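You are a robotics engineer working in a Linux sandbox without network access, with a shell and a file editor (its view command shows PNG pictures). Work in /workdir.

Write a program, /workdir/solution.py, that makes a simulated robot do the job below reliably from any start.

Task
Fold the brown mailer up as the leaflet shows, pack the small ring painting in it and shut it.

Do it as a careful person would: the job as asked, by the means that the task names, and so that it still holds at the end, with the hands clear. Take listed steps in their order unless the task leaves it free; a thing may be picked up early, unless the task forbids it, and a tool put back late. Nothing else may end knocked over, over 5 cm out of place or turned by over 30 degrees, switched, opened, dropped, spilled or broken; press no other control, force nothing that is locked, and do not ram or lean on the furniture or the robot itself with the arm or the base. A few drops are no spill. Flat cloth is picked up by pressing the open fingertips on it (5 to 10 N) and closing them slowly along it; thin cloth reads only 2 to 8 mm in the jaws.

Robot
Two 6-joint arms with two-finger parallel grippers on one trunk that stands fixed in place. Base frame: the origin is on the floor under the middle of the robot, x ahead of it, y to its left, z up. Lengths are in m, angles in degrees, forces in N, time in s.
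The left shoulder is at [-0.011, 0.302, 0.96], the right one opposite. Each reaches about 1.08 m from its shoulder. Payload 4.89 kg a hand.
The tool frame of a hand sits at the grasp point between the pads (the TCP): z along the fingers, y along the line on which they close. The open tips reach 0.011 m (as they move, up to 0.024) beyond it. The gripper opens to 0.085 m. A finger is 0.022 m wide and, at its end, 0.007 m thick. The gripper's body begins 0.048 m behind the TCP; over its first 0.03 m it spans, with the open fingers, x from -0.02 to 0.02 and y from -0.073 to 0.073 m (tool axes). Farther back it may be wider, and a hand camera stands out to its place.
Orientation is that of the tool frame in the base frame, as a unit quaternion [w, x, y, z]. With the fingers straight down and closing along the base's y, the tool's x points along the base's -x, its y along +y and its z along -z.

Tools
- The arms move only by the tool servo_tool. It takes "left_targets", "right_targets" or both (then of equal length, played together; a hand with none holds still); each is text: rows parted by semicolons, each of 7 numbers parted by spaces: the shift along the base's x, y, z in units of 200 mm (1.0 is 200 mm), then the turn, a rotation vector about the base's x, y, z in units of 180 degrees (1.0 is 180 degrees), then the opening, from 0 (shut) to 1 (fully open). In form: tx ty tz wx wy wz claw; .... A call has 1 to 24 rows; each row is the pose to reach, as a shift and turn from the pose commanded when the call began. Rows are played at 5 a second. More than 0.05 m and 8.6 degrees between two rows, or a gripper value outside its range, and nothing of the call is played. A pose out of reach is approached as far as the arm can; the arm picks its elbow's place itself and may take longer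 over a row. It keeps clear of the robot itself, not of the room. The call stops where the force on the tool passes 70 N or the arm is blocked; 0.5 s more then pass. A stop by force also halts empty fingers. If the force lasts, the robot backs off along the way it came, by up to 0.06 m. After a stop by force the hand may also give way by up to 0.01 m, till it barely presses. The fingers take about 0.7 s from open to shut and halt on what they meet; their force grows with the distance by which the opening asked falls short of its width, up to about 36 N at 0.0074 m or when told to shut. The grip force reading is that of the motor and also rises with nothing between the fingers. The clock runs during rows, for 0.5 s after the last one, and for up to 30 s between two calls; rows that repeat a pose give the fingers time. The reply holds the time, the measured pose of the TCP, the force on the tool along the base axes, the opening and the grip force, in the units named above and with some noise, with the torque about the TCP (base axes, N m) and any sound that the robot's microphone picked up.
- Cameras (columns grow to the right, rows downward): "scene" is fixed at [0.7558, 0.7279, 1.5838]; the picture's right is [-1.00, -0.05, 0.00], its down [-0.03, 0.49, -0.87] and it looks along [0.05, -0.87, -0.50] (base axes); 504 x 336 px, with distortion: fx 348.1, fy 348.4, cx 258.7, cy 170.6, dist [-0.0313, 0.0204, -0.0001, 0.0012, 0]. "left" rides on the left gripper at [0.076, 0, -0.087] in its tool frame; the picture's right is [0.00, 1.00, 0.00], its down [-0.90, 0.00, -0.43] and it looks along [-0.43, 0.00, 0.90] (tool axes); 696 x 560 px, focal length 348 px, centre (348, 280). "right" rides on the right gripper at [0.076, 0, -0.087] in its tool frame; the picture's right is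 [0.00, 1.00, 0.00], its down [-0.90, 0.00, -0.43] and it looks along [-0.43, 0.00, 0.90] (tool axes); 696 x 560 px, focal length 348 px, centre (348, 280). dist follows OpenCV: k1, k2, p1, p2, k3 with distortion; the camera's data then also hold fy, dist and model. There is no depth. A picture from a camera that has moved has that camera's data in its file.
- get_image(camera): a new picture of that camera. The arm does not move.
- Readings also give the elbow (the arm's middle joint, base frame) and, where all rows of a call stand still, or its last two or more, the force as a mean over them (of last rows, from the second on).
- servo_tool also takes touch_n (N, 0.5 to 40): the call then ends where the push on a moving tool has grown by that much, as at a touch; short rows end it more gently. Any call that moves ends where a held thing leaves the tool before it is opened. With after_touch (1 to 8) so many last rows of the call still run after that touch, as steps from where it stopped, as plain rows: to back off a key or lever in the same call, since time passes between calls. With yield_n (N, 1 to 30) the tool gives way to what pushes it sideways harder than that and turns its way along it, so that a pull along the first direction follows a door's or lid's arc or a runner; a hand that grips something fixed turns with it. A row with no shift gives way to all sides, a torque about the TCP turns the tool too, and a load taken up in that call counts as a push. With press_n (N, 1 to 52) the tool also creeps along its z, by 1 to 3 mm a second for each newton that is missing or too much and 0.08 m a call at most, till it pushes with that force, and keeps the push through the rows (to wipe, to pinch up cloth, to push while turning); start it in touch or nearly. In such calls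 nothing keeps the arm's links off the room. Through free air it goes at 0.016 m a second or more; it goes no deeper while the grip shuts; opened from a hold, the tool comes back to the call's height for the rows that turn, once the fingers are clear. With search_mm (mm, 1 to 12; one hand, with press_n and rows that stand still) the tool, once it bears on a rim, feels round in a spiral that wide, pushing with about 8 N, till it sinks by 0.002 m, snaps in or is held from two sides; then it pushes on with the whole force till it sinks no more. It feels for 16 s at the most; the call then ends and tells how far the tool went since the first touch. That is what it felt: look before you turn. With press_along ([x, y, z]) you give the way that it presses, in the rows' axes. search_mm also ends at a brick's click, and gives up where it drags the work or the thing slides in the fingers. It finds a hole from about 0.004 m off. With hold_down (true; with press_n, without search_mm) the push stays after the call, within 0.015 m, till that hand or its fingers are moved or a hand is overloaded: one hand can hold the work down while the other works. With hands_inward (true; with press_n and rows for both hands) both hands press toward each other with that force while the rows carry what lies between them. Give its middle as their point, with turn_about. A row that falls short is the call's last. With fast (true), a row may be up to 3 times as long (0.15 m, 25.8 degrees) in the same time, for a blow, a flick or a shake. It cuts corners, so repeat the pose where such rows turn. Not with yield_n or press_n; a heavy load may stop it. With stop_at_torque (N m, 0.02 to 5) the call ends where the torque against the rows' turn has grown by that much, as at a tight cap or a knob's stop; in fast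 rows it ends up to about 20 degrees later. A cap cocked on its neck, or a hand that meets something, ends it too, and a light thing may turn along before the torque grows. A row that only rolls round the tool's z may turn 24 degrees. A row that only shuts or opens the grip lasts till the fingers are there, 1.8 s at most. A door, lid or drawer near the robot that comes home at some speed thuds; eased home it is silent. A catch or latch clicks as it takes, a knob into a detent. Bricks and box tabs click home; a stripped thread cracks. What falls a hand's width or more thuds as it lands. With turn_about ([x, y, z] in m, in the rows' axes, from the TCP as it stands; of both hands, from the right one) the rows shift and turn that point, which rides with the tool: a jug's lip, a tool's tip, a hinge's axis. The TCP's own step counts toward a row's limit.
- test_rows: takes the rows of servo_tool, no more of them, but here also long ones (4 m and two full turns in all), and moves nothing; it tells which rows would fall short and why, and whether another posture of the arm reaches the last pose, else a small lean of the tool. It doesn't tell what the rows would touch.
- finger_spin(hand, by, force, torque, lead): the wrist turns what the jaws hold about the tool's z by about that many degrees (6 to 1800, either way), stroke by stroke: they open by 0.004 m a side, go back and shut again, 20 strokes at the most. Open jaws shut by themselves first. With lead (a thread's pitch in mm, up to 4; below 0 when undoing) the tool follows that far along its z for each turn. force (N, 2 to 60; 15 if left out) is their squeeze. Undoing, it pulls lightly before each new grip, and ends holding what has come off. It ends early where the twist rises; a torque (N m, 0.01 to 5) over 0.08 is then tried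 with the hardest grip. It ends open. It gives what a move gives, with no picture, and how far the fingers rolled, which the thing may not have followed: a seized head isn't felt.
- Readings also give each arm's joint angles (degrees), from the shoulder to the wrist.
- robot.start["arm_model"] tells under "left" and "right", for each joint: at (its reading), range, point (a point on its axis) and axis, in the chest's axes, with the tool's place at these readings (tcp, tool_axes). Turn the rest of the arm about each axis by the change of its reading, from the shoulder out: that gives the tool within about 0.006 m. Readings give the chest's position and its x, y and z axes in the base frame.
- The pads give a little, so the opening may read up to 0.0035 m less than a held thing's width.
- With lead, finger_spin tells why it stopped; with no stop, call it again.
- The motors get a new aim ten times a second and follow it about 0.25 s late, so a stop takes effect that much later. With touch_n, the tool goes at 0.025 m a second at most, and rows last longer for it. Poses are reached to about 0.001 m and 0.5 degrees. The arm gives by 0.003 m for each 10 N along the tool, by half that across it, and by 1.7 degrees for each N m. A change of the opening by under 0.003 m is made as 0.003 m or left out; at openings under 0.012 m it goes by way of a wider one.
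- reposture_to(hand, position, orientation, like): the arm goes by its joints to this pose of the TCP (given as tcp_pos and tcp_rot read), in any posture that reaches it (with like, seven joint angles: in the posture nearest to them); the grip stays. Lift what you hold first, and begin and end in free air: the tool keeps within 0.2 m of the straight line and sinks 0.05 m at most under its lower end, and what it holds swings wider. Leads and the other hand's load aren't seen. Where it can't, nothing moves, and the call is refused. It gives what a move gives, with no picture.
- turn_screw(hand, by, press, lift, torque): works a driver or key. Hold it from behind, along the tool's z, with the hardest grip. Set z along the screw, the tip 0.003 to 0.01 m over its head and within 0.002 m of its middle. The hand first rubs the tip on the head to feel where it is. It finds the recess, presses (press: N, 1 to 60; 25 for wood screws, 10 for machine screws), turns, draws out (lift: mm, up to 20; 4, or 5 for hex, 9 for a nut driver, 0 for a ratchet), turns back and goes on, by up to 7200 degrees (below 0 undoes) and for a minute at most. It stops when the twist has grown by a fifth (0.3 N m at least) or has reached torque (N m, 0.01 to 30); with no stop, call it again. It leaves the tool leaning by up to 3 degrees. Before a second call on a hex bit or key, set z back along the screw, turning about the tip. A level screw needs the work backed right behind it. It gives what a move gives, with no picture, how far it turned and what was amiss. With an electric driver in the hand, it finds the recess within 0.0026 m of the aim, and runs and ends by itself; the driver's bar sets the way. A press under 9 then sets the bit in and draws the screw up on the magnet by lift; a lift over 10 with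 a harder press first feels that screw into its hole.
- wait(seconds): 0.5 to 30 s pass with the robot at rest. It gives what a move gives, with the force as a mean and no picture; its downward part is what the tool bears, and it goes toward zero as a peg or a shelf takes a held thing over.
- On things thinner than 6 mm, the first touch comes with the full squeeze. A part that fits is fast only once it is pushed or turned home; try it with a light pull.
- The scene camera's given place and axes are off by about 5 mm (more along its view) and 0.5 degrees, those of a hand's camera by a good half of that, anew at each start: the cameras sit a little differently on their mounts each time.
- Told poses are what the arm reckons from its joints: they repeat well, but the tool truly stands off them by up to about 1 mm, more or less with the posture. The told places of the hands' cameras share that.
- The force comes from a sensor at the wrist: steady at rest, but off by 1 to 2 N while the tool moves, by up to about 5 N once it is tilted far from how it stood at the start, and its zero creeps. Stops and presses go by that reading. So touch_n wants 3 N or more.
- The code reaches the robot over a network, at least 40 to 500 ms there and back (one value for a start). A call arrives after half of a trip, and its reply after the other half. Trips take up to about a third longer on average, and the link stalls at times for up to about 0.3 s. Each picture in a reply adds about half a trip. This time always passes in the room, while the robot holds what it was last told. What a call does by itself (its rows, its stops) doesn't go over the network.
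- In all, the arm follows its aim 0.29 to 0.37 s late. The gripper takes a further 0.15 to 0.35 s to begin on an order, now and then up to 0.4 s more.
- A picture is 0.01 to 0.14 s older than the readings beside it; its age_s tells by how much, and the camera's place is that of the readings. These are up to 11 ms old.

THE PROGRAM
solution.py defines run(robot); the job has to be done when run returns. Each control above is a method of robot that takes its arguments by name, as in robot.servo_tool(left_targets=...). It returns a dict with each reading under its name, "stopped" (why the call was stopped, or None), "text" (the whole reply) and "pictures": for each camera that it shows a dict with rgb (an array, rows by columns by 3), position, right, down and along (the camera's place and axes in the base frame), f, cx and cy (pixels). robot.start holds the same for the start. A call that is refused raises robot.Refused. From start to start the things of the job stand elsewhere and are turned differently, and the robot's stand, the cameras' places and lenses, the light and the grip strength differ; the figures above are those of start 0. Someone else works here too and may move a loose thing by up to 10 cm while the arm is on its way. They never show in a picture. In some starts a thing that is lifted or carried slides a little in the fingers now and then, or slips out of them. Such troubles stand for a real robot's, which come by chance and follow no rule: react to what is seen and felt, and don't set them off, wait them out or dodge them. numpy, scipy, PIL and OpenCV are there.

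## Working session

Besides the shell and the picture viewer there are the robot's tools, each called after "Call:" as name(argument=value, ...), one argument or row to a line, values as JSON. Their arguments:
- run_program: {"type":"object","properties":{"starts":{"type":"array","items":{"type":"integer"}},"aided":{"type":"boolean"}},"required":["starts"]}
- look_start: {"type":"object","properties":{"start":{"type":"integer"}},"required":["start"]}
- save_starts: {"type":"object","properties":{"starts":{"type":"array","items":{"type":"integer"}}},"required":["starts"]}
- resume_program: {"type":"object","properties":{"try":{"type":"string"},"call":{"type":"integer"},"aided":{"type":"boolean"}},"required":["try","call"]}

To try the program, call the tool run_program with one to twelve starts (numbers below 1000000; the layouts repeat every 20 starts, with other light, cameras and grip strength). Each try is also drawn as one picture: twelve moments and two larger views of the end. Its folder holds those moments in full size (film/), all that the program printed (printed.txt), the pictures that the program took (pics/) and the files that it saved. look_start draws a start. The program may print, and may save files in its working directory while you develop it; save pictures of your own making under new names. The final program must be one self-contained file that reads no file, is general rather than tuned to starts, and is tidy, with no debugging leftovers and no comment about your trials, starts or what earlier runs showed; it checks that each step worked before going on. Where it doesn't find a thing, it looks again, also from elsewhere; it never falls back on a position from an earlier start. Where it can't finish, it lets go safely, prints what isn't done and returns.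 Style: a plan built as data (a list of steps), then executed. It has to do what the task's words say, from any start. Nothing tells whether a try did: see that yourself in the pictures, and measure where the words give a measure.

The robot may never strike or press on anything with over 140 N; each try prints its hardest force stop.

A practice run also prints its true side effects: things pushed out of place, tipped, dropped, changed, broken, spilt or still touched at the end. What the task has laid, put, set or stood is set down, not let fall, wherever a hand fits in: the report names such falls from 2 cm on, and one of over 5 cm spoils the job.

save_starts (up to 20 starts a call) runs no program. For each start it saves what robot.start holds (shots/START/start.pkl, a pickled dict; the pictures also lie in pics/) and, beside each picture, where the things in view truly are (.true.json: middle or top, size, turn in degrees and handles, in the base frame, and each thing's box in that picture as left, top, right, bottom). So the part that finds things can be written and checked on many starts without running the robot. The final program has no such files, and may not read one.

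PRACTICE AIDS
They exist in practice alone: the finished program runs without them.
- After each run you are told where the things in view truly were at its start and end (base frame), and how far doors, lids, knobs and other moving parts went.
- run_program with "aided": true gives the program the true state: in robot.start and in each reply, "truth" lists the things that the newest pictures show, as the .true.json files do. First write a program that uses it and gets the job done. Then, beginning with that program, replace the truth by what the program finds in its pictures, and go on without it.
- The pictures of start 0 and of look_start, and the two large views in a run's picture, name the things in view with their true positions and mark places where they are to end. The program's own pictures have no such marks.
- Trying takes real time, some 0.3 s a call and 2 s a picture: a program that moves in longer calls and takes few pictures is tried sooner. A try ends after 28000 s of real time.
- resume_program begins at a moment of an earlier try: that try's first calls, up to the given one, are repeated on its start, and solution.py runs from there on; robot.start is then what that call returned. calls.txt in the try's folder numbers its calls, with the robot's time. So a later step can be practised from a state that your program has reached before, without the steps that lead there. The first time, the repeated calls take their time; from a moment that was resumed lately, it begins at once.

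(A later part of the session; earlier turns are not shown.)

Call:
run_program(
  starts=[209,211,213,214,215,216,217,218,219,220,223,228],
)

```text
start 209: the program ran to its end; ended at 839 s after 366 calls; force stops 0; side effects: none; picture: runs/118_start209/film.png
truly, at the start (base frame, m): brown mailer middle [0.745, -0.001, 0.913], turned -56.0 degrees; small ring painting middle [0.812, 0.344, 0.967], turned -177.0 degrees; brown mailer inside top [0.748, 0.001, 0.914], turned -56.0 degrees; brown mailer front wall middle [0.672, -0.05, 0.913], turned to -0.0 degrees (shut 90.0, open 0.0); brown mailer right front ear middle [0.738, -0.147, 0.913], turned to -0.0 degrees (shut 90.0, open 0.0); brown mailer left front ear middle [0.608, 0.048, 0.913], turned to -0.0 degrees (shut 90.0, open 0.0); brown mailer right outer wall middle [0.812, -0.101, 0.913], turned to -0.0 degrees (shut 90.0, open 0.0); brown mailer right wall top middle [0.828, -0.126, 0.913], turned to -0.0 degrees (shut 90.0, open 0.0); brown mailer left outer wall middle [0.678, 0.098, 0.913], turned to -0.0 degrees (shut 90.0, open 0.0); brown mailer right inner wall middle [0.845, -0.15, 0.913], turned to 0.0 degrees (shut 90.0, open 0.0); brown mailer left wall top middle [0.662, 0.123, 0.913], turned to -0.0 degrees (shut 90.0, open 0.0); brown mailer left inner wall middle [0.646, 0.148, 0.913], turned to 0.0 degrees (shut 90.0, open 0.0); brown mailer back wall middle [0.818, 0.048, 0.913], turned to -0.1 degrees (shut 90.0, open 0.0); brown mailer right back ear middle [0.882, -0.051, 0.913], turned to -0.0 degrees (shut 90.0, open 0.0)
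truly, at the end (base frame, m): brown mailer middle [0.624, -0.213, 0.912], turned -60.0 degrees; small ring painting middle [0.635, -0.207, 0.922], turned 120.0 degrees; brown mailer left wall top middle [0.579, -0.135, 0.965], turned to 94.4 degrees (shut 90.0, open 0.0); brown mailer left front ear middle [0.549, -0.153, 0.938], turned to 89.5 degrees (shut 90.0, open 0.0); brown mailer left outer wall middle [0.577, -0.133, 0.939], turned to 89.5 degrees (shut 90.0, open 0.0); brown mailer left lid wing middle [0.582, -0.142, 0.944], turned to 87.9 degrees (shut 90.0, open 0.0); brown mailer left inner wall middle [0.58, -0.138, 0.939], turned to 85.6 degrees (shut 90.0, open 0.0); brown mailer left back ear middle [0.608, -0.118, 0.937], turned to 89.6 degrees (shut 90.0, open 0.0); brown mailer front wall middle [0.571, -0.245, 0.939], turned to 89.2 degrees (shut 90.0, open 0.0); brown mailer tuck flap middle [0.574, -0.243, 0.938], turned to 88.6 degrees (shut 90.0, open 0.0); brown mailer lid middle [0.625, -0.213, 0.963], turned to 90.9 degrees (shut 90.0, open 0.0); brown mailer back wall middle [0.677, -0.182, 0.939], turned to 91.3 degrees (shut 90.0, open 0.0); brown mailer right lid wing middle [0.666, -0.284, 0.944], turned to 88.8 degrees (shut 90.0, open 0.0); brown mailer right wall top middle [0.67, -0.291, 0.965], turned to 90.6 degrees (shut 90.0, open 0.0); brown mailer right front ear middle [0.64, -0.308, 0.938], turned to 89.5 degrees (shut 90.0, open 0.0); brown mailer right inner wall middle [0.668, -0.288, 0.939], turned to 88.6 degrees (shut 90.0, open 0.0)
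truly, parts that move: brown mailer front wall turns from 90 (shut) to 0 (open) degrees: -0 at the start, -0.1 to 142.7 on the way, 89.2 at the end; brown mailer right front ear turns from 90 (shut) to 0 (open) degrees: -0 at the start, -12.6 to 140.3 on the way, 89.5 at the end; brown mailer left front ear turns from 90 (shut) to 0 (open) degrees: -0 at the start, -13.6 to 141.1 on the way, 89.5 at the end; brown mailer right outer wall turns from 90 (shut) to 0 (open) degrees: -0 at the start, -9.8 to 90.5 on the way, 89.5 at the end; brown mailer right wall top turns from 90 (shut) to 0 (open) degrees: -0 at the start, -1.1 to 99.5 on the way, 90.6 at the end; brown mailer left outer wall turns from 90 (shut) to 0 (open) degrees: -0 at the start, -3.9 to 90 on the way, 89.5 at the end; brown mailer right inner wall turns from 90 (shut) to 0 (open) degrees: 0 at the start, -0.8 to 109.5 on the way, 88.6 at the end; brown mailer left wall top turns from 90 (shut) to 0 (open) degrees: -0 at the start, -0 to 115.6 on the way, 94.4 at the end
roll the first side wall over and lock it: the inner wall did not go down into the box
The mailer is folded, packed and shut.

start 211: the program ran to its end; ended at 759 s after 328 calls; force stops 0; side effects: art mini on the floor; picture: runs/118_start211/film.png
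truly, at the start (base frame, m): brown mailer middle [0.725, -0.322, 0.913], turned 157.0 degrees; small ring painting middle [1.012, -0.063, 0.967], turned -55.0 degrees; brown mailer inside top [0.724, -0.326, 0.914], turned 157.0 degrees; brown mailer right lid wing middle [0.563, -0.444, 0.913], turned to 0.0 degrees (shut 90.0, open 0.0); brown mailer lid middle [0.657, -0.482, 0.913], turned to 0.0 degrees (shut 90.0, open 0.0); brown mailer right back ear middle [0.584, -0.356, 0.913], turned to -0.0 degrees (shut 90.0, open 0.0); brown mailer tuck flap middle [0.625, -0.559, 0.912], turned to 0.0 degrees (shut 90.0, open 0.0); brown mailer back wall middle [0.691, -0.403, 0.913], turned to -0.1 degrees (shut 90.0, open 0.0); brown mailer left lid wing middle [0.75, -0.524, 0.913], turned to 0.0 degrees (shut 90.0, open 0.0); brown mailer right outer wall middle [0.615, -0.275, 0.913], turned to -0.0 degrees (shut 90.0, open 0.0); brown mailer right wall top middle [0.587, -0.263, 0.913], turned to -0.0 degrees (shut 90.0, open 0.0); brown mailer right inner wall middle [0.56, -0.252, 0.913], turned to 0.0 degrees (shut 90.0, open 0.0); brown mailer left back ear middle [0.799, -0.447, 0.913], turned to -0.0 degrees (shut 90.0, open 0.0); brown mailer left outer wall middle [0.836, -0.369, 0.913], turned to -0.0 degrees (shut 90.0, open 0.0); brown mailer right front ear middle [0.652, -0.196, 0.913], turned to -0.0 degrees (shut 90.0, open 0.0); brown mailer front wall middle [0.76, -0.241, 0.913], turned to -0.0 degrees (shut 90.0, open 0.0)
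truly, at the end (base frame, m): brown mailer middle [0.692, -0.318, 0.912], turned -165.0 degrees; brown mailer inside top [0.693, -0.322, 0.914], turned -165.0 degrees; brown mailer tuck flap middle [0.709, -0.382, 1.108], turned to 0.1 degrees (shut 90.0, open 0.0); brown mailer front wall middle [0.675, -0.259, 0.939], turned to 90.1 degrees (shut 90.0, open 0.0); brown mailer left wall top middle [0.778, -0.294, 0.965], turned to 93.3 degrees (shut 90.0, open 0.0); brown mailer left lid wing middle [0.806, -0.353, 1.027], turned to -0.1 degrees (shut 90.0, open 0.0); brown mailer lid middle [0.708, -0.38, 1.025], turned to -1.0 degrees (shut 90.0, open 0.0); brown mailer left outer wall middle [0.782, -0.293, 0.939], turned to 89.5 degrees (shut 90.0, open 0.0); brown mailer right wall top middle [0.605, -0.342, 0.966], turned to 90.3 degrees (shut 90.0, open 0.0); brown mailer right front ear middle [0.596, -0.309, 0.938], turned to 89.5 degrees (shut 90.0, open 0.0); brown mailer right lid wing middle [0.611, -0.407, 1.027], turned to 0.0 degrees (shut 90.0, open 0.0); brown mailer right inner wall middle [0.608, -0.341, 0.939], turned to 88.9 degrees (shut 90.0, open 0.0); brown mailer right outer wall middle [0.601, -0.343, 0.939], turned to 89.5 degrees (shut 90.0, open 0.0); brown mailer back wall middle [0.708, -0.378, 0.939], turned to 89.4 degrees (shut 90.0, open 0.0); grey wiping cloth middle [0.447, -0.728, 0.912], its own corners [[0.241, -0.744, 0.912], [0.455, -0.927, 0.912], [0.643, -0.715, 0.912], [0.429, -0.532, 0.912]], 100% lying open; picture holder middle [1.012, -0.063, 0.928], turned -55.0 degrees
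truly, parts that move: brown mailer right lid wing turns from 90 (shut) to 0 (open) degrees: 0 at the start, 0 to 0 on the way, 0 at the end; brown mailer lid turns from 90 (shut) to 0 (open) degrees: 0 at the start, -1.5 to 0.2 on the way, -1 at the end; brown mailer right back ear turns from 90 (shut) to 0 (open) degrees: -0 at the start, -11.4 to 141.8 on the way, 89.5 at the end; brown mailer tuck flap turns from 90 (shut) to 0 (open) degrees: 0 at the start, 0 to 0.1 on the way, 0.1 at the end; brown mailer back wall turns from 90 (shut) to 0 (open) degrees: -0.1 at the start, -0.1 to 142.4 on the way, 89.4 at the end; brown mailer left lid wing turns from 90 (shut) to 0 (open) degrees: 0 at the start, -0.1 to 0.4 on the way, -0.1 at the end; brown mailer right outer wall turns from 90 (shut) to 0 (open) degrees: -0 at the start, -3.7 to 90.4 on the way, 89.5 at the end; brown mailer right wall top turns from 90 (shut) to 0 (open) degrees: -0 at the start, -1.1 to 99.5 on the way, 90.3 at the end
stand the painting in the box: the left hand was stopped (stopped in row 5 (left hand): the held thing left the tool; the commanded pose is now the measured one)
stand the painting in the box: the painting is not to be seen
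stand the painting in the box: the painting is not to be seen
stand the painting in the box: the painting is not to be seen
Not done: stand the painting in the box; lay the painting flat; fold one wing of the lid in; fold the other wing in; fold the flap; shut the lid

start 213: the program ran to its end; ended at 242 s after 107 calls; force stops 0; side effects: none; picture: runs/118_start213/film.png
truly, at the start (base frame, m): brown mailer middle [0.849, -0.273, 0.913], turned 97.0 degrees; small ring painting middle [1.049, -0.051, 0.967], turned 98.0 degrees; brown mailer inside top [0.845, -0.273, 0.914], turned 97.0 degrees; brown mailer tuck flap middle [0.594, -0.306, 0.912], turned to 0.0 degrees (shut 90.0, open 0.0); brown mailer lid middle [0.676, -0.296, 0.913], turned to 0.0 degrees (shut 90.0, open 0.0); brown mailer right lid wing middle [0.661, -0.195, 0.913], turned to 0.0 degrees (shut 90.0, open 0.0); brown mailer left lid wing middle [0.687, -0.396, 0.913], turned to 0.0 degrees (shut 90.0, open 0.0); brown mailer back wall middle [0.761, -0.284, 0.913], turned to -0.1 degrees (shut 90.0, open 0.0); brown mailer right back ear middle [0.748, -0.168, 0.913], turned to -0.0 degrees (shut 90.0, open 0.0); brown mailer left back ear middle [0.778, -0.4, 0.913], turned to -0.0 degrees (shut 90.0, open 0.0)
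truly, at the end (base frame, m): brown mailer middle [0.744, -0.168, 0.913], turned 114.0 degrees; small ring painting middle [1.049, -0.051, 0.967], turned 98.0 degrees; brown mailer inside top [0.74, -0.169, 0.914], turned 114.0 degrees; brown mailer right inner wall middle [0.671, -0.004, 0.909], turned to -0.6 degrees (shut 90.0, open 0.0); brown mailer right wall top middle [0.683, -0.031, 0.911], turned to -0.9 degrees (shut 90.0, open 0.0); brown mailer right outer wall middle [0.695, -0.058, 0.912], turned to -1.6 degrees (shut 90.0, open 0.0); brown mailer right back ear middle [0.667, -0.099, 0.944], turned to 82.0 degrees (shut 90.0, open 0.0); brown mailer right lid wing middle [0.619, -0.112, 1.023], turned to 0.0 degrees (shut 90.0, open 0.0); brown mailer right front ear middle [0.743, -0.065, 0.943], turned to 81.4 degrees (shut 90.0, open 0.0); brown mailer tuck flap middle [0.642, -0.213, 1.102], turned to 0.0 degrees (shut 90.0, open 0.0); brown mailer back wall middle [0.682, -0.195, 0.938], turned to 75.0 degrees (shut 90.0, open 0.0); brown mailer lid middle [0.661, -0.205, 1.022], turned to 0.1 degrees (shut 90.0, open 0.0); brown mailer front wall middle [0.806, -0.14, 0.938], turned to 76.4 degrees (shut 90.0, open 0.0); brown mailer left lid wing middle [0.702, -0.297, 1.023], turned to 0.3 degrees (shut 90.0, open 0.0); brown mailer left back ear middle [0.729, -0.302, 0.937], turned to -0.9 degrees (shut 90.0, open 0.0); brown mailer left outer wall middle [0.793, -0.277, 0.913], turned to 0.3 degrees (shut 90.0, open 0.0)
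truly, parts that move: brown mailer tuck flap turns from 90 (shut) to 0 (open) degrees: 0 at the start, 0 to 0 on the way, 0 at the end; brown mailer lid turns from 90 (shut) to 0 (open) degrees: 0 at the start, 0 to 0.2 on the way, 0.1 at the end; brown mailer right lid wing turns from 90 (shut) to 0 (open) degrees: 0 at the start, 0 to 0 on the way, 0 at the end; brown mailer left lid wing turns from 90 (shut) to 0 (open) degrees: 0 at the start, 0 to 0.3 on the way, 0.3 at the end; brown mailer back wall turns from 90 (shut) to 0 (open) degrees: -0.1 at the start, -0.1 to 141.8 on the way, 75 at the end; brown mailer right back ear turns from 90 (shut) to 0 (open) degrees: -0 at the start, -9 to 141.2 on the way, 82 at the end; brown mailer left back ear turns from 90 (shut) to 0 (open) degrees: -0 at the start, -12.4 to 0.4 on the way, -0.9 at the end; brown mailer left outer wall turns from 90 (shut) to 0 (open) degrees: -0 at the start, -2 to 0.3 on the way, 0.3 at the end
fold the other two ears in: no grip is found that would move the mailer on
fold the other two ears in: no grip is found that would move the mailer on
fold the other two ears in: no grip is found that would move the mailer on
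fold the other two ears in: no grip is found that would move the mailer on
Not done: fold the other two ears in; roll the first side wall over and lock it; roll the other side wall over and lock it; stand the painting in the box; lay the painting flat; fold one wing of the lid in; fold the other wing in; fold the flap; shut the lid

start 214: the program ran to its end; ended at 807 s after 327 calls; force stops 0; side effects: none; picture: runs/118_start214/film.png
truly, at the start (base frame, m): brown mailer middle [0.695, -0.321, 0.912], turned -137.0 degrees; small ring painting middle [0.951, -0.121, 0.967], turned 147.0 degrees; brown mailer inside top [0.698, -0.323, 0.914], turned -137.0 degrees; brown mailer right inner wall middle [0.563, -0.442, 0.912], turned to 0.0 degrees (shut 90.0, open 0.0); brown mailer right wall top middle [0.585, -0.422, 0.912], turned to 0.0 degrees (shut 90.0, open 0.0); brown mailer right outer wall middle [0.607, -0.402, 0.912], turned to 0.0 degrees (shut 90.0, open 0.0); brown mailer right back ear middle [0.668, -0.464, 0.912], turned to 0.0 degrees (shut 90.0, open 0.0); brown mailer right front ear middle [0.551, -0.336, 0.912], turned to -0.0 degrees (shut 90.0, open 0.0); brown mailer right lid wing middle [0.74, -0.519, 0.912], turned to 0.0 degrees (shut 90.0, open 0.0); brown mailer back wall middle [0.755, -0.386, 0.912], turned to -0.0 degrees (shut 90.0, open 0.0); brown mailer front wall middle [0.636, -0.256, 0.912], turned to 0.0 degrees (shut 90.0, open 0.0); brown mailer lid middle [0.813, -0.449, 0.912], turned to -0.0 degrees (shut 90.0, open 0.0); grey wiping cloth middle [0.412, -0.763, 0.912], its own corners [[0.206, -0.78, 0.912], [0.42, -0.963, 0.912], [0.608, -0.75, 0.912], [0.394, -0.567, 0.912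]], 100% lying open; brown mailer tuck flap middle [0.869, -0.51, 0.912], turned to -0.0 degrees (shut 90.0, open 0.0)
truly, at the end (base frame, m): brown mailer middle [0.619, -0.291, 0.912], turned -73.0 degrees; small ring painting middle [0.63, -0.287, 0.922], turned 106.0 degrees; brown mailer inside top [0.623, -0.29, 0.914], turned -73.0 degrees; brown mailer left wall top middle [0.592, -0.205, 0.965], turned to 92.9 degrees (shut 90.0, open 0.0); brown mailer left front ear middle [0.559, -0.215, 0.938], turned to 89.5 degrees (shut 90.0, open 0.0); brown mailer left outer wall middle [0.591, -0.201, 0.939], turned to 89.5 degrees (shut 90.0, open 0.0); brown mailer left lid wing middle [0.594, -0.212, 0.944], turned to 88.8 degrees (shut 90.0, open 0.0); brown mailer left inner wall middle [0.593, -0.208, 0.939], turned to 86.4 degrees (shut 90.0, open 0.0); brown mailer left back ear middle [0.625, -0.195, 0.937], turned to 89.5 degrees (shut 90.0, open 0.0); brown mailer lid middle [0.619, -0.291, 0.963], turned to 90.8 degrees (shut 90.0, open 0.0); brown mailer front wall middle [0.56, -0.309, 0.939], turned to 89.2 degrees (shut 90.0, open 0.0); brown mailer back wall middle [0.677, -0.273, 0.939], turned to 91.2 degrees (shut 90.0, open 0.0); brown mailer right lid wing middle [0.643, -0.37, 0.944], turned to 88.8 degrees (shut 90.0, open 0.0); brown mailer right wall top middle [0.646, -0.377, 0.965], turned to 92.3 degrees (shut 90.0, open 0.0); brown mailer right front ear middle [0.613, -0.387, 0.938], turned to 89.5 degrees (shut 90.0, open 0.0); brown mailer right inner wall middle [0.645, -0.373, 0.939], turned to 86.9 degrees (shut 90.0, open 0.0)
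truly, parts that move: brown mailer right inner wall turns from 90 (shut) to 0 (open) degrees: 0 at the start, -1 to 108.6 on the way, 86.9 at the end; brown mailer right wall top turns from 90 (shut) to 0 (open) degrees: 0 at the start, -1.4 to 99.5 on the way, 92.3 at the end; brown mailer right outer wall turns from 90 (shut) to 0 (open) degrees: 0 at the start, -4.1 to 90.5 on the way, 89.5 at the end; brown mailer right back ear turns from 90 (shut) to 0 (open) degrees: 0 at the start, -6.8 to 140.4 on the way, 89.6 at the end; brown mailer right front ear turns from 90 (shut) to 0 (open) degrees: -0 at the start, -6.6 to 141.7 on the way, 89.5 at the end; brown mailer right lid wing turns from 90 (shut) to 0 (open) degrees: 0 at the start, 0 to 140 on the way, 88.8 at the end; brown mailer back wall turns from 90 (shut) to 0 (open) degrees: -0 at the start, -0.1 to 140.8 on the way, 91.2 at the end; brown mailer front wall turns from 90 (shut) to 0 (open) degrees: 0 at the start, -0.2 to 140.6 on the way, 89.2 at the end
fold the other two ears in: the mailer is no longer where it was
The mailer is folded, packed and shut.

start 215: the program ran to its end; ended at 776 s after 329 calls; force stops 0; side effects: none; picture: runs/118_start215/film.png
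truly, at the start (base frame, m): brown mailer middle [0.702, -0.347, 0.913], turned 145.0 degrees; small ring painting middle [0.953, -0.108, 0.967], turned 22.0 degrees; brown mailer inside top [0.699, -0.35, 0.914], turned 145.0 degrees; brown mailer right lid wing middle [0.517, -0.432, 0.913], turned to -0.0 degrees (shut 90.0, open 0.0); brown mailer right back ear middle [0.556, -0.35, 0.913], turned to -0.0 degrees (shut 90.0, open 0.0); brown mailer lid middle [0.601, -0.489, 0.913], turned to 0.0 degrees (shut 90.0, open 0.0); brown mailer tuck flap middle [0.554, -0.557, 0.913], turned to 0.0 degrees (shut 90.0, open 0.0); brown mailer right inner wall middle [0.555, -0.243, 0.913], turned to 0.0 degrees (shut 90.0, open 0.0); brown mailer right wall top middle [0.579, -0.26, 0.913], turned to -0.0 degrees (shut 90.0, open 0.0); brown mailer back wall middle [0.651, -0.419, 0.913], turned to -0.1 degrees (shut 90.0, open 0.0); brown mailer right outer wall middle [0.604, -0.277, 0.913], turned to -0.1 degrees (shut 90.0, open 0.0); brown mailer left lid wing middle [0.683, -0.549, 0.913], turned to -0.0 degrees (shut 90.0, open 0.0); brown mailer right front ear middle [0.656, -0.208, 0.913], turned to -0.0 degrees (shut 90.0, open 0.0); brown mailer left back ear middle [0.747, -0.485, 0.913], turned to -0.0 degrees (shut 90.0, open 0.0); brown mailer front wall middle [0.752, -0.275, 0.913], turned to -0.0 degrees (shut 90.0, open 0.0); grey wiping cloth middle [0.412, -0.763, 0.912], its own corners [[0.206, -0.78, 0.912], [0.42, -0.963, 0.912], [0.608, -0.75, 0.912], [0.394, -0.567, 0.912]], 100% lying open
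truly, at the end (base frame, m): brown mailer middle [0.626, -0.287, 0.912], turned -73.0 degrees; small ring painting middle [0.639, -0.283, 0.922], turned 106.0 degrees; brown mailer inside top [0.63, -0.286, 0.914], turned -73.0 degrees; brown mailer left wall top middle [0.6, -0.201, 0.965], turned to 92.5 degrees (shut 90.0, open 0.0); brown mailer left outer wall middle [0.599, -0.197, 0.939], turned to 89.5 degrees (shut 90.0, open 0.0); brown mailer left lid wing middle [0.601, -0.208, 0.944], turned to 88.8 degrees (shut 90.0, open 0.0); brown mailer left inner wall middle [0.601, -0.204, 0.939], turned to 86.7 degrees (shut 90.0, open 0.0); brown mailer front wall middle [0.567, -0.305, 0.939], turned to 89.1 degrees (shut 90.0, open 0.0); brown mailer lid middle [0.627, -0.287, 0.963], turned to 90.9 degrees (shut 90.0, open 0.0); brown mailer back wall middle [0.685, -0.269, 0.939], turned to 91.3 degrees (shut 90.0, open 0.0); brown mailer right wall top middle [0.653, -0.373, 0.965], turned to 91.4 degrees (shut 90.0, open 0.0); brown mailer right front ear middle [0.62, -0.383, 0.938], turned to 89.5 degrees (shut 90.0, open 0.0); brown mailer right inner wall middle [0.652, -0.369, 0.939], turned to 87.8 degrees (shut 90.0, open 0.0); brown mailer right outer wall middle [0.654, -0.376, 0.939], turned to 89.5 degrees (shut 90.0, open 0.0); brown mailer right back ear middle [0.685, -0.363, 0.937], turned to 89.5 degrees (shut 90.0, open 0.0); picture holder middle [0.953, -0.11, 0.928], turned 25.0 degrees
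truly, parts that move: brown mailer right lid wing turns from 90 (shut) to 0 (open) degrees: -0 at the start, -0 to 142.1 on the way, 88.8 at the end; brown mailer right back ear turns from 90 (shut) to 0 (open) degrees: -0 at the start, -10.7 to 140.4 on the way, 89.5 at the end; brown mailer lid turns from 90 (shut) to 0 (open) degrees: 0 at the start, -11.4 to 90.9 on the way, 90.9 at the end; brown mailer tuck flap turns from 90 (shut) to 0 (open) degrees: 0 at the start, -0.8 to 120.7 on the way, 88.6 at the end; brown mailer right inner wall turns from 90 (shut) to 0 (open) degrees: 0 at the start, -0.5 to 109 on the way, 87.8 at the end; brown mailer right wall top turns from 90 (shut) to 0 (open) degrees: -0 at the start, -0.8 to 99.5 on the way, 91.4 at the end; brown mailer back wall turns from 90 (shut) to 0 (open) degrees: -0.1 at the start, -0.1 to 142.5 on the way, 91.3 at the end; brown mailer right outer wall turns from 90 (shut) to 0 (open) degrees: -0.1 at the start, -2.8 to 90.5 on the way, 89.5 at the end
The mailer is folded, packed and shut.

start 216: the program ran to its end; ended at 778 s after 326 calls; force stops 0; side effects: none; picture: runs/118_start216/film.png
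truly, at the start (base frame, m): brown mailer middle [0.725, -0.369, 0.912], turned -135.0 degrees; small ring painting middle [0.969, -0.001, 0.967], turned 99.0 degrees; brown mailer inside top [0.728, -0.372, 0.914], turned -135.0 degrees; brown mailer right inner wall middle [0.598, -0.496, 0.912], turned to 0.0 degrees (shut 90.0, open 0.0); brown mailer right wall top middle [0.619, -0.475, 0.912], turned to 0.0 degrees (shut 90.0, open 0.0); brown mailer right outer wall middle [0.64, -0.454, 0.912], turned to 0.0 degrees (shut 90.0, open 0.0); brown mailer right front ear middle [0.581, -0.39, 0.912], turned to -0.0 degrees (shut 90.0, open 0.0); brown mailer right back ear middle [0.703, -0.513, 0.912], turned to 0.0 degrees (shut 90.0, open 0.0); brown mailer front wall middle [0.663, -0.307, 0.912], turned to 0.0 degrees (shut 90.0, open 0.0); brown mailer right lid wing middle [0.778, -0.566, 0.912], turned to 0.0 degrees (shut 90.0, open 0.0); grey wiping cloth middle [0.412, -0.763, 0.912], its own corners [[0.206, -0.78, 0.912], [0.42, -0.963, 0.912], [0.608, -0.75, 0.912], [0.394, -0.567, 0.912]], 100% lying open; brown mailer back wall middle [0.787, -0.432, 0.912], turned to -0.0 degrees (shut 90.0, open 0.0); brown mailer lid middle [0.848, -0.493, 0.912], turned to -0.0 degrees (shut 90.0, open 0.0); side cupboard drawer middle [0.6, -0.513, 0.753], slid to 0.0 (shut 0.0, open 0.4); brown mailer left front ear middle [0.747, -0.225, 0.912], turned to -0.0 degrees (shut 90.0, open 0.0); brown mailer left outer wall middle [0.81, -0.285, 0.912], turned to 0.0 degrees (shut 90.0, open 0.0)
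truly, at the end (base frame, m): brown mailer middle [0.614, -0.291, 0.912], turned -73.0 degrees; small ring painting middle [0.626, -0.286, 0.922], turned -74.0 degrees; brown mailer inside top [0.618, -0.289, 0.914], turned -73.0 degrees; brown mailer left wall top middle [0.588, -0.204, 0.965], turned to 92.3 degrees (shut 90.0, open 0.0); brown mailer left front ear middle [0.555, -0.214, 0.938], turned to 89.5 degrees (shut 90.0, open 0.0); brown mailer left outer wall middle [0.587, -0.201, 0.939], turned to 89.5 degrees (shut 90.0, open 0.0); brown mailer left lid wing middle [0.59, -0.212, 0.944], turned to 88.8 degrees (shut 90.0, open 0.0); brown mailer left inner wall middle [0.589, -0.208, 0.939], turned to 86.9 degrees (shut 90.0, open 0.0); brown mailer left back ear middle [0.62, -0.195, 0.937], turned to 89.5 degrees (shut 90.0, open 0.0); brown mailer lid middle [0.614, -0.29, 0.963], turned to 90.8 degrees (shut 90.0, open 0.0); brown mailer front wall middle [0.555, -0.308, 0.939], turned to 89.1 degrees (shut 90.0, open 0.0); brown mailer back wall middle [0.672, -0.273, 0.939], turned to 91.4 degrees (shut 90.0, open 0.0); brown mailer right wall top middle [0.64, -0.377, 0.965], turned to 92.1 degrees (shut 90.0, open 0.0); brown mailer right inner wall middle [0.639, -0.373, 0.939], turned to 87.1 degrees (shut 90.0, open 0.0); brown mailer right outer wall middle [0.641, -0.38, 0.939], turned to 89.5 degrees (shut 90.0, open 0.0); picture holder middle [0.968, -0.001, 0.928], turned 102.0 degrees
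truly, parts that move: brown mailer right inner wall turns from 90 (shut) to 0 (open) degrees: 0 at the start, -0.9 to 109.1 on the way, 87.1 at the end; brown mailer right wall top turns from 90 (shut) to 0 (open) degrees: 0 at the start, -1.2 to 99.5 on the way, 92.1 at the end; brown mailer right outer wall turns from 90 (shut) to 0 (open) degrees: 0 at the start, -3.5 to 90.4 on the way, 89.5 at the end; brown mailer right front ear turns from 90 (shut) to 0 (open) degrees: -0 at the start, -7.1 to 141.2 on the way, 89.5 at the end; brown mailer right back ear turns from 90 (shut) to 0 (open) degrees: 0 at the start, -6.8 to 141.2 on the way, 89.6 at the end; brown mailer front wall turns from 90 (shut) to 0 (open) degrees: 0 at the start, -0.4 to 140.9 on the way, 89.1 at the end; brown mailer right lid wing turns from 90 (shut) to 0 (open) degrees: 0 at the start, 0 to 143 on the way, 88.8 at the end; brown mailer back wall turns from 90 (shut) to 0 (open) degrees: -0 at the start, -0.3 to 140.9 on the way, 91.4 at the end
The mailer is folded, packed and shut.

start 217: the program ran to its end; ended at 700 s after 315 calls; force stops 0; side effects: none; picture: runs/118_start217/film.png
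truly, at the start (base frame, m): brown mailer middle [0.75, -0.197, 0.913], turned -142.0 degrees; small ring painting middle [0.999, 0.021, 0.967], turned 37.0 degrees; brown mailer inside top [0.753, -0.2, 0.914], turned -142.0 degrees; brown mailer right inner wall middle [0.61, -0.308, 0.913], turned to 0.0 degrees (shut 90.0, open 0.0); brown mailer right front ear middle [0.605, -0.201, 0.913], turned to -0.0 degrees (shut 90.0, open 0.0); brown mailer right wall top middle [0.633, -0.29, 0.913], turned to -0.0 degrees (shut 90.0, open 0.0); brown mailer right outer wall middle [0.656, -0.271, 0.913], turned to -0.0 degrees (shut 90.0, open 0.0); brown mailer right back ear middle [0.712, -0.337, 0.913], turned to -0.0 degrees (shut 90.0, open 0.0); brown mailer front wall middle [0.696, -0.128, 0.913], turned to -0.0 degrees (shut 90.0, open 0.0)
truly, at the end (base frame, m): brown mailer middle [0.612, -0.294, 0.912], turned -75.0 degrees; small ring painting middle [0.624, -0.292, 0.922], turned 104.0 degrees; brown mailer inside top [0.616, -0.293, 0.914], turned -75.0 degrees; brown mailer left wall top middle [0.588, -0.207, 0.965], turned to 92.9 degrees (shut 90.0, open 0.0); brown mailer left front ear middle [0.555, -0.216, 0.938], turned to 89.5 degrees (shut 90.0, open 0.0); brown mailer left outer wall middle [0.587, -0.204, 0.939], turned to 89.5 degrees (shut 90.0, open 0.0); brown mailer left lid wing middle [0.59, -0.215, 0.944], turned to 88.8 degrees (shut 90.0, open 0.0); brown mailer left inner wall middle [0.589, -0.211, 0.939], turned to 86.3 degrees (shut 90.0, open 0.0); brown mailer left back ear middle [0.621, -0.198, 0.937], turned to 89.5 degrees (shut 90.0, open 0.0); brown mailer lid middle [0.613, -0.294, 0.963], turned to 90.8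 degrees (shut 90.0, open 0.0); brown mailer front wall middle [0.552, -0.311, 0.939], turned to 89.2 degrees (shut 90.0, open 0.0); brown mailer tuck flap middle [0.555, -0.31, 0.938], turned to 88.7 degrees (shut 90.0, open 0.0); brown mailer back wall middle [0.671, -0.278, 0.939], turned to 91.3 degrees (shut 90.0, open 0.0); brown mailer right lid wing middle [0.633, -0.374, 0.944], turned to 88.8 degrees (shut 90.0, open 0.0); brown mailer right wall top middle [0.636, -0.381, 0.965], turned to 94.6 degrees (shut 90.0, open 0.0); brown mailer right front ear middle [0.603, -0.39, 0.938], turned to 89.5 degrees (shut 90.0, open 0.0)
truly, parts that move: brown mailer right inner wall turns from 90 (shut) to 0 (open) degrees: 0 at the start, -1.1 to 108.5 on the way, 84.6 at the end; brown mailer right front ear turns from 90 (shut) to 0 (open) degrees: -0 at the start, -6 to 140.6 on the way, 89.5 at the end; brown mailer right wall top turns from 90 (shut) to 0 (open) degrees: -0 at the start, -1.5 to 99.5 on the way, 94.6 at the end; brown mailer right outer wall turns from 90 (shut) to 0 (open) degrees: -0 at the start, -4.2 to 90.5 on the way, 89.5 at the end; brown mailer right back ear turns from 90 (shut) to 0 (open) degrees: -0 at the start, -5.6 to 141.1 on the way, 89.6 at the end; brown mailer front wall turns from 90 (shut) to 0 (open) degrees: -0 at the start, -0.1 to 140.1 on the way, 89.2 at the end; brown mailer back wall turns from 90 (shut) to 0 (open) degrees: -0.1 at the start, -0.2 to 140 on the way, 91.3 at the end; brown mailer right lid wing turns from 90 (shut) to 0 (open) degrees: 0 at the start, 0 to 144.2 on the way, 88.8 at the end
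The mailer is folded, packed and shut.

start 218: the program ran to its end; ended at 809 s after 314 calls; force stops 0; side effects: none; picture: runs/118_start218/film.png
truly, at the start (base frame, m): brown mailer middle [0.693, -0.32, 0.913], turned -170.0 degrees; small ring painting middle [0.917, -0.093, 0.967], turned 31.0 degrees; brown mailer inside top [0.693, -0.324, 0.914], turned -170.0 degrees; brown mailer right back ear middle [0.593, -0.426, 0.913], turned to -0.0 degrees (shut 90.0, open 0.0); brown mailer right lid wing middle [0.624, -0.511, 0.913], turned to 0.0 degrees (shut 90.0, open 0.0); brown mailer right inner wall middle [0.516, -0.351, 0.913], turned to 0.0 degrees (shut 90.0, open 0.0); brown mailer right wall top middle [0.545, -0.346, 0.913], turned to -0.0 degrees (shut 90.0, open 0.0); brown mailer right outer wall middle [0.575, -0.341, 0.913], turned to -0.0 degrees (shut 90.0, open 0.0); brown mailer lid middle [0.723, -0.492, 0.913], turned to 0.0 degrees (shut 90.0, open 0.0); brown mailer back wall middle [0.708, -0.407, 0.913], turned to -0.1 degrees (shut 90.0, open 0.0); brown mailer tuck flap middle [0.738, -0.573, 0.912], turned to 0.0 degrees (shut 90.0, open 0.0); brown mailer right front ear middle [0.562, -0.255, 0.913], turned to -0.0 degrees (shut 90.0, open 0.0); grey wiping cloth middle [0.412, -0.764, 0.912], its own corners [[0.206, -0.78, 0.912], [0.419, -0.963, 0.912], [0.608, -0.751, 0.912], [0.394, -0.567, 0.912]], 100% lying open
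truly, at the end (base frame, m): brown mailer left wall top middle [0.609, -0.184, 0.965], turned to 93.6 degrees (shut 90.0, open 0.0); brown mailer left outer wall middle [0.608, -0.181, 0.939], turned to 89.5 degrees (shut 90.0, open 0.0); brown mailer left lid wing middle [0.61, -0.191, 0.944], turned to 88.8 degrees (shut 90.0, open 0.0); brown mailer left inner wall middle [0.61, -0.187, 0.939], turned to 85.6 degrees (shut 90.0, open 0.0); brown mailer lid middle [0.635, -0.27, 0.963], turned to 90.9 degrees (shut 90.0, open 0.0); brown mailer front wall middle [0.575, -0.288, 0.939], turned to 89.2 degrees (shut 90.0, open 0.0); brown mailer back wall middle [0.693, -0.253, 0.939], turned to 91.2 degrees (shut 90.0, open 0.0); brown mailer right wall top middle [0.659, -0.357, 0.965], turned to 93.0 degrees (shut 90.0, open 0.0); brown mailer right inner wall middle [0.658, -0.353, 0.939], turned to 86.2 degrees (shut 90.0, open 0.0); brown mailer right outer wall middle [0.66, -0.36, 0.939], turned to 89.5 degrees (shut 90.0, open 0.0); picture holder middle [0.917, -0.093, 0.928], turned 31.0 degrees
truly, parts that move: brown mailer right back ear turns from 90 (shut) to 0 (open) degrees: -0 at the start, -6.1 to 140.7 on the way, 89.5 at the end; brown mailer right lid wing turns from 90 (shut) to 0 (open) degrees: 0 at the start, 0 to 140.7 on the way, 88.8 at the end; brown mailer right inner wall turns from 90 (shut) to 0 (open) degrees: 0 at the start, -0.9 to 109.2 on the way, 86.2 at the end; brown mailer right wall top turns from 90 (shut) to 0 (open) degrees: -0 at the start, -1.2 to 99.1 on the way, 93 at the end; brown mailer right outer wall turns from 90 (shut) to 0 (open) degrees: -0 at the start, -4 to 90.1 on the way, 89.5 at the end; brown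 mailer lid turns from 90 (shut) to 0 (open) degrees: 0 at the start, -10.4 to 90.9 on the way, 90.9 at the end; brown mailer back wall turns from 90 (shut) to 0 (open) degrees: -0.1 at the start, -0.6 to 140.3 on the way, 91.2 at the end; brown mailer tuck flap turns from 90 (shut) to 0 (open) degrees: 0 at the start, 0 to 121.4 on the way, 88.7 at the end
The mailer is folded, packed and shut.

start 219: the program ran to its end; ended at 788 s after 343 calls; force stops 0; side effects: none; picture: runs/118_start219/film.png
truly, at the start (base frame, m): brown mailer middle [0.69, -0.338, 0.913], turned -82.0 degrees; small ring painting middle [0.946, -0.097, 0.967], turned -18.0 degrees; brown mailer inside top [0.694, -0.338, 0.914], turned -82.0 degrees; brown mailer right front ear middle [0.62, -0.466, 0.913], turned to -0.0 degrees (shut 90.0, open 0.0); brown mailer right inner wall middle [0.715, -0.516, 0.913], turned to 0.0 degrees (shut 90.0, open 0.0); brown mailer right wall top middle [0.711, -0.487, 0.913], turned to -0.0 degrees (shut 90.0, open 0.0); brown mailer right outer wall middle [0.706, -0.457, 0.913], turned to -0.0 degrees (shut 90.0, open 0.0); brown mailer front wall middle [0.603, -0.35, 0.913], turned to -0.0 degrees (shut 90.0, open 0.0); brown mailer right back ear middle [0.792, -0.442, 0.913], turned to -0.0 degrees (shut 90.0, open 0.0); brown mailer left inner wall middle [0.665, -0.161, 0.913], turned to 0.0 degrees (shut 90.0, open 0.0); brown mailer left front ear middle [0.588, -0.234, 0.913], turned to -0.0 degrees (shut 90.0, open 0.0); brown mailer left wall top middle [0.669, -0.19, 0.913], turned to -0.0 degrees (shut 90.0, open 0.0); brown mailer back wall middle [0.777, -0.326, 0.913], turned to -0.1 degrees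 (shut 90.0, open 0.0); side cupboard drawer middle [0.529, -0.584, 0.753], slid to 0.0 (shut 0.0, open 0.4); brown mailer left outer wall middle [0.674, -0.219, 0.913], turned to -0.0 degrees (shut 90.0, open 0.0); brown mailer right lid wing middle [0.879, -0.415, 0.913], turned to 0.0 degrees (shut 90.0, open 0.0)
truly, at the end (base frame, m): brown mailer middle [0.62, -0.288, 0.912], turned -75.0 degrees; small ring painting middle [0.631, -0.285, 0.922], turned -75.0 degrees; brown mailer inside top [0.624, -0.287, 0.914], turned -75.0 degrees; brown mailer left wall top middle [0.596, -0.201, 0.965], turned to 93.3 degrees (shut 90.0, open 0.0); brown mailer left front ear middle [0.563, -0.21, 0.938], turned to 89.5 degrees (shut 90.0, open 0.0); brown mailer left outer wall middle [0.595, -0.197, 0.939], turned to 89.5 degrees (shut 90.0, open 0.0); brown mailer left lid wing middle [0.598, -0.208, 0.944], turned to 88.8 degrees (shut 90.0, open 0.0); brown mailer left inner wall middle [0.597, -0.204, 0.939], turned to 85.9 degrees (shut 90.0, open 0.0); brown mailer front wall middle [0.56, -0.304, 0.939], turned to 89.1 degrees (shut 90.0, open 0.0); brown mailer tuck flap middle [0.563, -0.303, 0.938], turned to 88.6 degrees (shut 90.0, open 0.0); brown mailer lid middle [0.62, -0.288, 0.963], turned to 90.9 degrees (shut 90.0, open 0.0); brown mailer back wall middle [0.679, -0.272, 0.939], turned to 91.3 degrees (shut 90.0, open 0.0); brown mailer right wall top middle [0.644, -0.375, 0.965], turned to 94.1 degrees (shut 90.0, open 0.0); brown mailer right inner wall middle [0.643, -0.371, 0.939], turned to 85.1 degrees (shut 90.0, open 0.0); brown mailer right outer wall middle [0.645, -0.378, 0.939], turned to 89.5 degrees (shut 90.0, open 0.0); brown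 mailer right back ear middle [0.676, -0.366, 0.937], turned to 89.5 degrees (shut 90.0, open 0.0)
truly, parts that move: brown mailer right front ear turns from 90 (shut) to 0 (open) degrees: -0 at the start, -4.5 to 140.5 on the way, 89.5 at the end; brown mailer right inner wall turns from 90 (shut) to 0 (open) degrees: 0 at the start, -1.2 to 108.9 on the way, 85.1 at the end; brown mailer right wall top turns from 90 (shut) to 0 (open) degrees: -0 at the start, -1.6 to 99.5 on the way, 94.1 at the end; brown mailer right outer wall turns from 90 (shut) to 0 (open) degrees: -0 at the start, -4.4 to 90.5 on the way, 89.5 at the end; brown mailer front wall turns from 90 (shut) to 0 (open) degrees: -0 at the start, -0.2 to 139.5 on the way, 89.1 at the end; brown mailer right back ear turns from 90 (shut) to 0 (open) degrees: -0 at the start, -5.7 to 141.5 on the way, 89.5 at the end; brown mailer left inner wall turns from 90 (shut) to 0 (open) degrees: 0 at the start, 0 to 107.8 on the way, 85.9 at the end; brown mailer left front ear turns from 90 (shut) to 0 (open) degrees: -0 at the start, -6.8 to 141.4 on the way, 89.5 at the end
stand the painting in the box: the right hand was stopped (stopped in row 3 (right hand): the held thing left the tool; the commanded pose is now the measured one)
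The mailer is folded, packed and shut.

start 220: the program ran to its end; ended at 752 s after 313 calls; force stops 0; side effects: none; picture: runs/118_start220/film.png
truly, at the start (base frame, m): brown mailer middle [0.853, -0.271, 0.913], turned 111.0 degrees; small ring painting middle [1.008, -0.073, 0.967], turned 85.0 degrees; brown mailer inside top [0.85, -0.272, 0.914], turned 111.0 degrees; brown mailer tuck flap middle [0.613, -0.363, 0.912], turned to 0.0 degrees (shut 90.0, open 0.0); brown mailer lid middle [0.69, -0.333, 0.913], turned to 0.0 degrees (shut 90.0, open 0.0); brown mailer right lid wing middle [0.652, -0.239, 0.913], turned to 0.0 degrees (shut 90.0, open 0.0); brown mailer left lid wing middle [0.725, -0.428, 0.913], turned to 0.0 degrees (shut 90.0, open 0.0); brown mailer back wall middle [0.771, -0.302, 0.913], turned to -0.1 degrees (shut 90.0, open 0.0); brown mailer right back ear middle [0.73, -0.193, 0.913], turned to -0.0 degrees (shut 90.0, open 0.0); brown mailer left back ear middle [0.814, -0.411, 0.913], turned to -0.0 degrees (shut 90.0, open 0.0); grey wiping cloth middle [0.483, -0.693, 0.912], its own corners [[0.276, -0.709, 0.912], [0.49, -0.892, 0.912], [0.678, -0.68, 0.912], [0.465, -0.497, 0.912]], 100% lying open
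truly, at the end (base frame, m): brown mailer middle [0.622, -0.286, 0.912], turned -73.0 degrees; small ring painting middle [0.633, -0.283, 0.922], turned 106.0 degrees; brown mailer inside top [0.626, -0.284, 0.914], turned -73.0 degrees; brown mailer left wall top middle [0.596, -0.199, 0.965], turned to 93.0 degrees (shut 90.0, open 0.0); brown mailer left outer wall middle [0.595, -0.196, 0.939], turned to 89.5 degrees (shut 90.0, open 0.0); brown mailer left lid wing middle [0.598, -0.207, 0.944], turned to 88.8 degrees (shut 90.0, open 0.0); brown mailer left inner wall middle [0.597, -0.203, 0.939], turned to 86.2 degrees (shut 90.0, open 0.0); brown mailer left back ear middle [0.629, -0.19, 0.937], turned to 89.5 degrees (shut 90.0, open 0.0); brown mailer front wall middle [0.563, -0.304, 0.939], turned to 89.2 degrees (shut 90.0, open 0.0); brown mailer tuck flap middle [0.566, -0.303, 0.938], turned to 88.7 degrees (shut 90.0, open 0.0); brown mailer lid middle [0.623, -0.286, 0.963], turned to 90.9 degrees (shut 90.0, open 0.0); brown mailer back wall middle [0.681, -0.268, 0.939], turned to 91.2 degrees (shut 90.0, open 0.0); brown mailer right lid wing middle [0.646, -0.365, 0.944], turned to 88.8 degrees (shut 90.0, open 0.0); brown mailer right wall top middle [0.649, -0.372, 0.965], turned to 90.6 degrees (shut 90.0, open 0.0); brown mailer right front ear middle [0.615, -0.382, 0.938], turned to 89.5 degrees (shut 90.0, open 0.0); brown mailer right inner wall middle [0.648, -0.368, 0.939], turned to 88.7 degrees (shut 90.0, open 0.0)
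truly, parts that move: brown mailer tuck flap turns from 90 (shut) to 0 (open) degrees: 0 at the start, -0.1 to 124.5 on the way, 88.7 at the end; brown mailer lid turns from 90 (shut) to 0 (open) degrees: 0 at the start, -10.9 to 90.9 on the way, 90.9 at the end; brown mailer right lid wing turns from 90 (shut) to 0 (open) degrees: 0 at the start, 0 to 142.8 on the way, 88.8 at the end; brown mailer left lid wing turns from 90 (shut) to 0 (open) degrees: 0 at the start, 0 to 142.7 on the way, 88.8 at the end; brown mailer back wall turns from 90 (shut) to 0 (open) degrees: -0.1 at the start, -0.1 to 140.9 on the way, 91.2 at the end; brown mailer right back ear turns from 90 (shut) to 0 (open) degrees: -0 at the start, -6.9 to 140.7 on the way, 89.5 at the end; brown mailer left back ear turns from 90 (shut) to 0 (open) degrees: -0 at the start, -10.3 to 140 on the way, 89.5 at the end; brown mailer left outer wall turns from 90 (shut) to 0 (open) degrees: -0 at the start, -2.1 to 90.5 on the way, 89.5 at the end
The mailer is folded, packed and shut.

start 223: the program ran to its end; ended at 752 s after 321 calls; force stops 0; side effects: none; picture: runs/118_start223/film.png
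truly, at the start (base frame, m): brown mailer middle [0.665, -0.326, 0.913], turned -149.0 degrees; small ring painting middle [0.948, -0.052, 0.967], turned 179.0 degrees; brown mailer inside top [0.667, -0.33, 0.914], turned -149.0 degrees; brown mailer right inner wall middle [0.511, -0.418, 0.913], turned to 0.0 degrees (shut 90.0, open 0.0); brown mailer right wall top middle [0.536, -0.403, 0.913], turned to -0.0 degrees (shut 90.0, open 0.0); brown mailer right outer wall middle [0.562, -0.388, 0.913], turned to -0.0 degrees (shut 90.0, open 0.0); brown mailer right front ear middle [0.52, -0.312, 0.913], turned to -0.0 degrees (shut 90.0, open 0.0); brown mailer right back ear middle [0.609, -0.461, 0.913], turned to -0.0 degrees (shut 90.0, open 0.0); brown mailer front wall middle [0.62, -0.251, 0.913], turned to -0.0 degrees (shut 90.0, open 0.0); brown mailer right lid wing middle [0.668, -0.53, 0.913], turned to 0.0 degrees (shut 90.0, open 0.0); brown mailer back wall middle [0.71, -0.402, 0.913], turned to -0.1 degrees (shut 90.0, open 0.0); brown mailer lid middle [0.754, -0.476, 0.913], turned to 0.0 degrees (shut 90.0, open 0.0); brown mailer left front ear middle [0.721, -0.192, 0.913], turned to -0.0 degrees (shut 90.0, open 0.0); brown mailer left outer wall middle [0.768, -0.265, 0.913], turned to -0.0 degrees (shut 90.0, open 0.0)
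truly, at the end (base frame, m): brown mailer left wall top middle [0.613, -0.187, 0.966], turned to 90.3 degrees (shut 90.0, open 0.0); brown mailer left outer wall middle [0.612, -0.184, 0.939], turned to 89.5 degrees (shut 90.0, open 0.0); brown mailer left lid wing middle [0.614, -0.195, 0.944], turned to 88.8 degrees (shut 90.0, open 0.0); brown mailer front wall middle [0.58, -0.291, 0.939], turned to 89.2 degrees (shut 90.0, open 0.0); brown mailer lid middle [0.639, -0.273, 0.963], turned to 90.8 degrees (shut 90.0, open 0.0); brown mailer back wall middle [0.697, -0.256, 0.939], turned to 91.3 degrees (shut 90.0, open 0.0); brown mailer right wall top middle [0.665, -0.36, 0.965], turned to 93.2 degrees (shut 90.0, open 0.0); brown mailer right inner wall middle [0.664, -0.356, 0.939], turned to 86.0 degrees (shut 90.0, open 0.0); brown mailer right outer wall middle [0.666, -0.363, 0.939], turned to 89.5 degrees (shut 90.0, open 0.0); picture holder middle [0.948, -0.052, 0.928], turned 179.0 degrees
truly, parts that move: brown mailer right inner wall turns from 90 (shut) to 0 (open) degrees: 0 at the start, -1.1 to 109.2 on the way, 86 at the end; brown mailer right wall top turns from 90 (shut) to 0 (open) degrees: -0 at the start, -1.4 to 99.6 on the way, 93.2 at the end; brown mailer right outer wall turns from 90 (shut) to 0 (open) degrees: -0 at the start, -3.9 to 90.5 on the way, 89.5 at the end; brown mailer right front ear turns from 90 (shut) to 0 (open) degrees: -0 at the start, -6.1 to 141.9 on the way, 89.5 at the end; brown mailer right back ear turns from 90 (shut) to 0 (open) degrees: -0 at the start, -5.9 to 140.1 on the way, 89.6 at the end; brown mailer front wall turns from 90 (shut) to 0 (open) degrees: -0 at the start, -0 to 140.1 on the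 way, 89.2 at the end; brown mailer right lid wing turns from 90 (shut) to 0 (open) degrees: 0 at the start, 0 to 143.1 on the way, 88.8 at the end; brown mailer back wall turns from 90 (shut) to 0 (open) degrees: -0.1 at the start, -0.1 to 140 on the way, 91.3 at the end
The mailer is folded, packed and shut.

start 228: the program ran to its end; ended at 699 s after 303 calls; force stops 0; side effects: none; picture: runs/118_start228/film.png
truly, at the start (base frame, m): brown mailer middle [0.823, -0.198, 0.913], turned 117.0 degrees; small ring painting middle [1.005, -0.013, 0.967], turned -161.0 degrees; brown mailer inside top [0.819, -0.2, 0.914], turned 117.0 degrees; brown mailer tuck flap middle [0.593, -0.313, 0.912], turned to 0.0 degrees (shut 90.0, open 0.0); brown mailer right lid wing middle [0.62, -0.186, 0.913], turned to 0.0 degrees (shut 90.0, open 0.0); brown mailer lid middle [0.667, -0.276, 0.913], turned to 0.0 degrees (shut 90.0, open 0.0); brown mailer right back ear middle [0.693, -0.132, 0.913], turned to -0.0 degrees (shut 90.0, open 0.0); brown mailer left lid wing middle [0.71, -0.367, 0.913], turned to 0.0 degrees (shut 90.0, open 0.0); brown mailer back wall middle [0.744, -0.237, 0.913], turned to -0.1 degrees (shut 90.0, open 0.0); brown mailer right inner wall middle [0.743, -0.037, 0.913], turned to 0.0 degrees (shut 90.0, open 0.0); brown mailer left back ear middle [0.798, -0.341, 0.913], turned to -0.0 degrees (shut 90.0, open 0.0); brown mailer right wall top middle [0.756, -0.064, 0.913], turned to -0.0 degrees (shut 90.0, open 0.0); brown mailer right outer wall middle [0.769, -0.09, 0.913], turned to -0.0 degrees (shut 90.0, open 0.0)
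truly, at the end (base frame, m): brown mailer middle [0.612, -0.291, 0.912], turned -74.0 degrees; small ring painting middle [0.623, -0.289, 0.922], turned -74.0 degrees; brown mailer inside top [0.616, -0.29, 0.914], turned -74.0 degrees; brown mailer left wall top middle [0.587, -0.204, 0.965], turned to 93.7 degrees (shut 90.0, open 0.0); brown mailer left outer wall middle [0.586, -0.201, 0.939], turned to 89.5 degrees (shut 90.0, open 0.0); brown mailer left lid wing middle [0.588, -0.212, 0.944], turned to 88.8 degrees (shut 90.0, open 0.0); brown mailer left inner wall middle [0.588, -0.208, 0.939], turned to 85.5 degrees (shut 90.0, open 0.0); brown mailer left back ear middle [0.619, -0.195, 0.937], turned to 89.5 degrees (shut 90.0, open 0.0); brown mailer lid middle [0.612, -0.291, 0.963], turned to 90.8 degrees (shut 90.0, open 0.0); brown mailer front wall middle [0.552, -0.308, 0.939], turned to 89.0 degrees (shut 90.0, open 0.0); brown mailer tuck flap middle [0.555, -0.307, 0.938], turned to 88.7 degrees (shut 90.0, open 0.0); brown mailer back wall middle [0.67, -0.274, 0.939], turned to 91.4 degrees (shut 90.0, open 0.0); brown mailer right lid wing middle [0.634, -0.37, 0.944], turned to 88.8 degrees (shut 90.0, open 0.0); brown mailer right wall top middle [0.637, -0.377, 0.966], turned to 89.8 degrees (shut 90.0, open 0.0); brown mailer right front ear middle [0.604, -0.387, 0.938], turned to 89.5 degrees (shut 90.0, open 0.0); brown mailer right inner wall middle [0.636, -0.374, 0.939], turned to 89.4 degrees (shut 90.0, open 0.0)
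truly, parts that move: brown mailer tuck flap turns from 90 (shut) to 0 (open) degrees: 0 at the start, -0.9 to 119 on the way, 88.7 at the end; brown mailer right lid wing turns from 90 (shut) to 0 (open) degrees: 0 at the start, 0 to 139 on the way, 88.8 at the end; brown mailer lid turns from 90 (shut) to 0 (open) degrees: 0 at the start, -10.4 to 90.8 on the way, 90.8 at the end; brown mailer right back ear turns from 90 (shut) to 0 (open) degrees: -0 at the start, -11.6 to 142.2 on the way, 89.6 at the end; brown mailer left lid wing turns from 90 (shut) to 0 (open) degrees: 0 at the start, -1.2 to 144.8 on the way, 88.8 at the end; brown mailer back wall turns from 90 (shut) to 0 (open) degrees: -0.1 at the start, -0.1 to 142.4 on the way, 91.4 at the end; brown mailer right inner wall turns from 90 (shut) to 0 (open) degrees: 0 at the start, -0.6 to 109.5 on the way, 89.4 at the end; brown mailer left back ear turns from 90 (shut) to 0 (open) degrees: -0 at the start, -13.5 to 139 on the way, 89.5 at the end
The mailer is folded, packed and shut.
```

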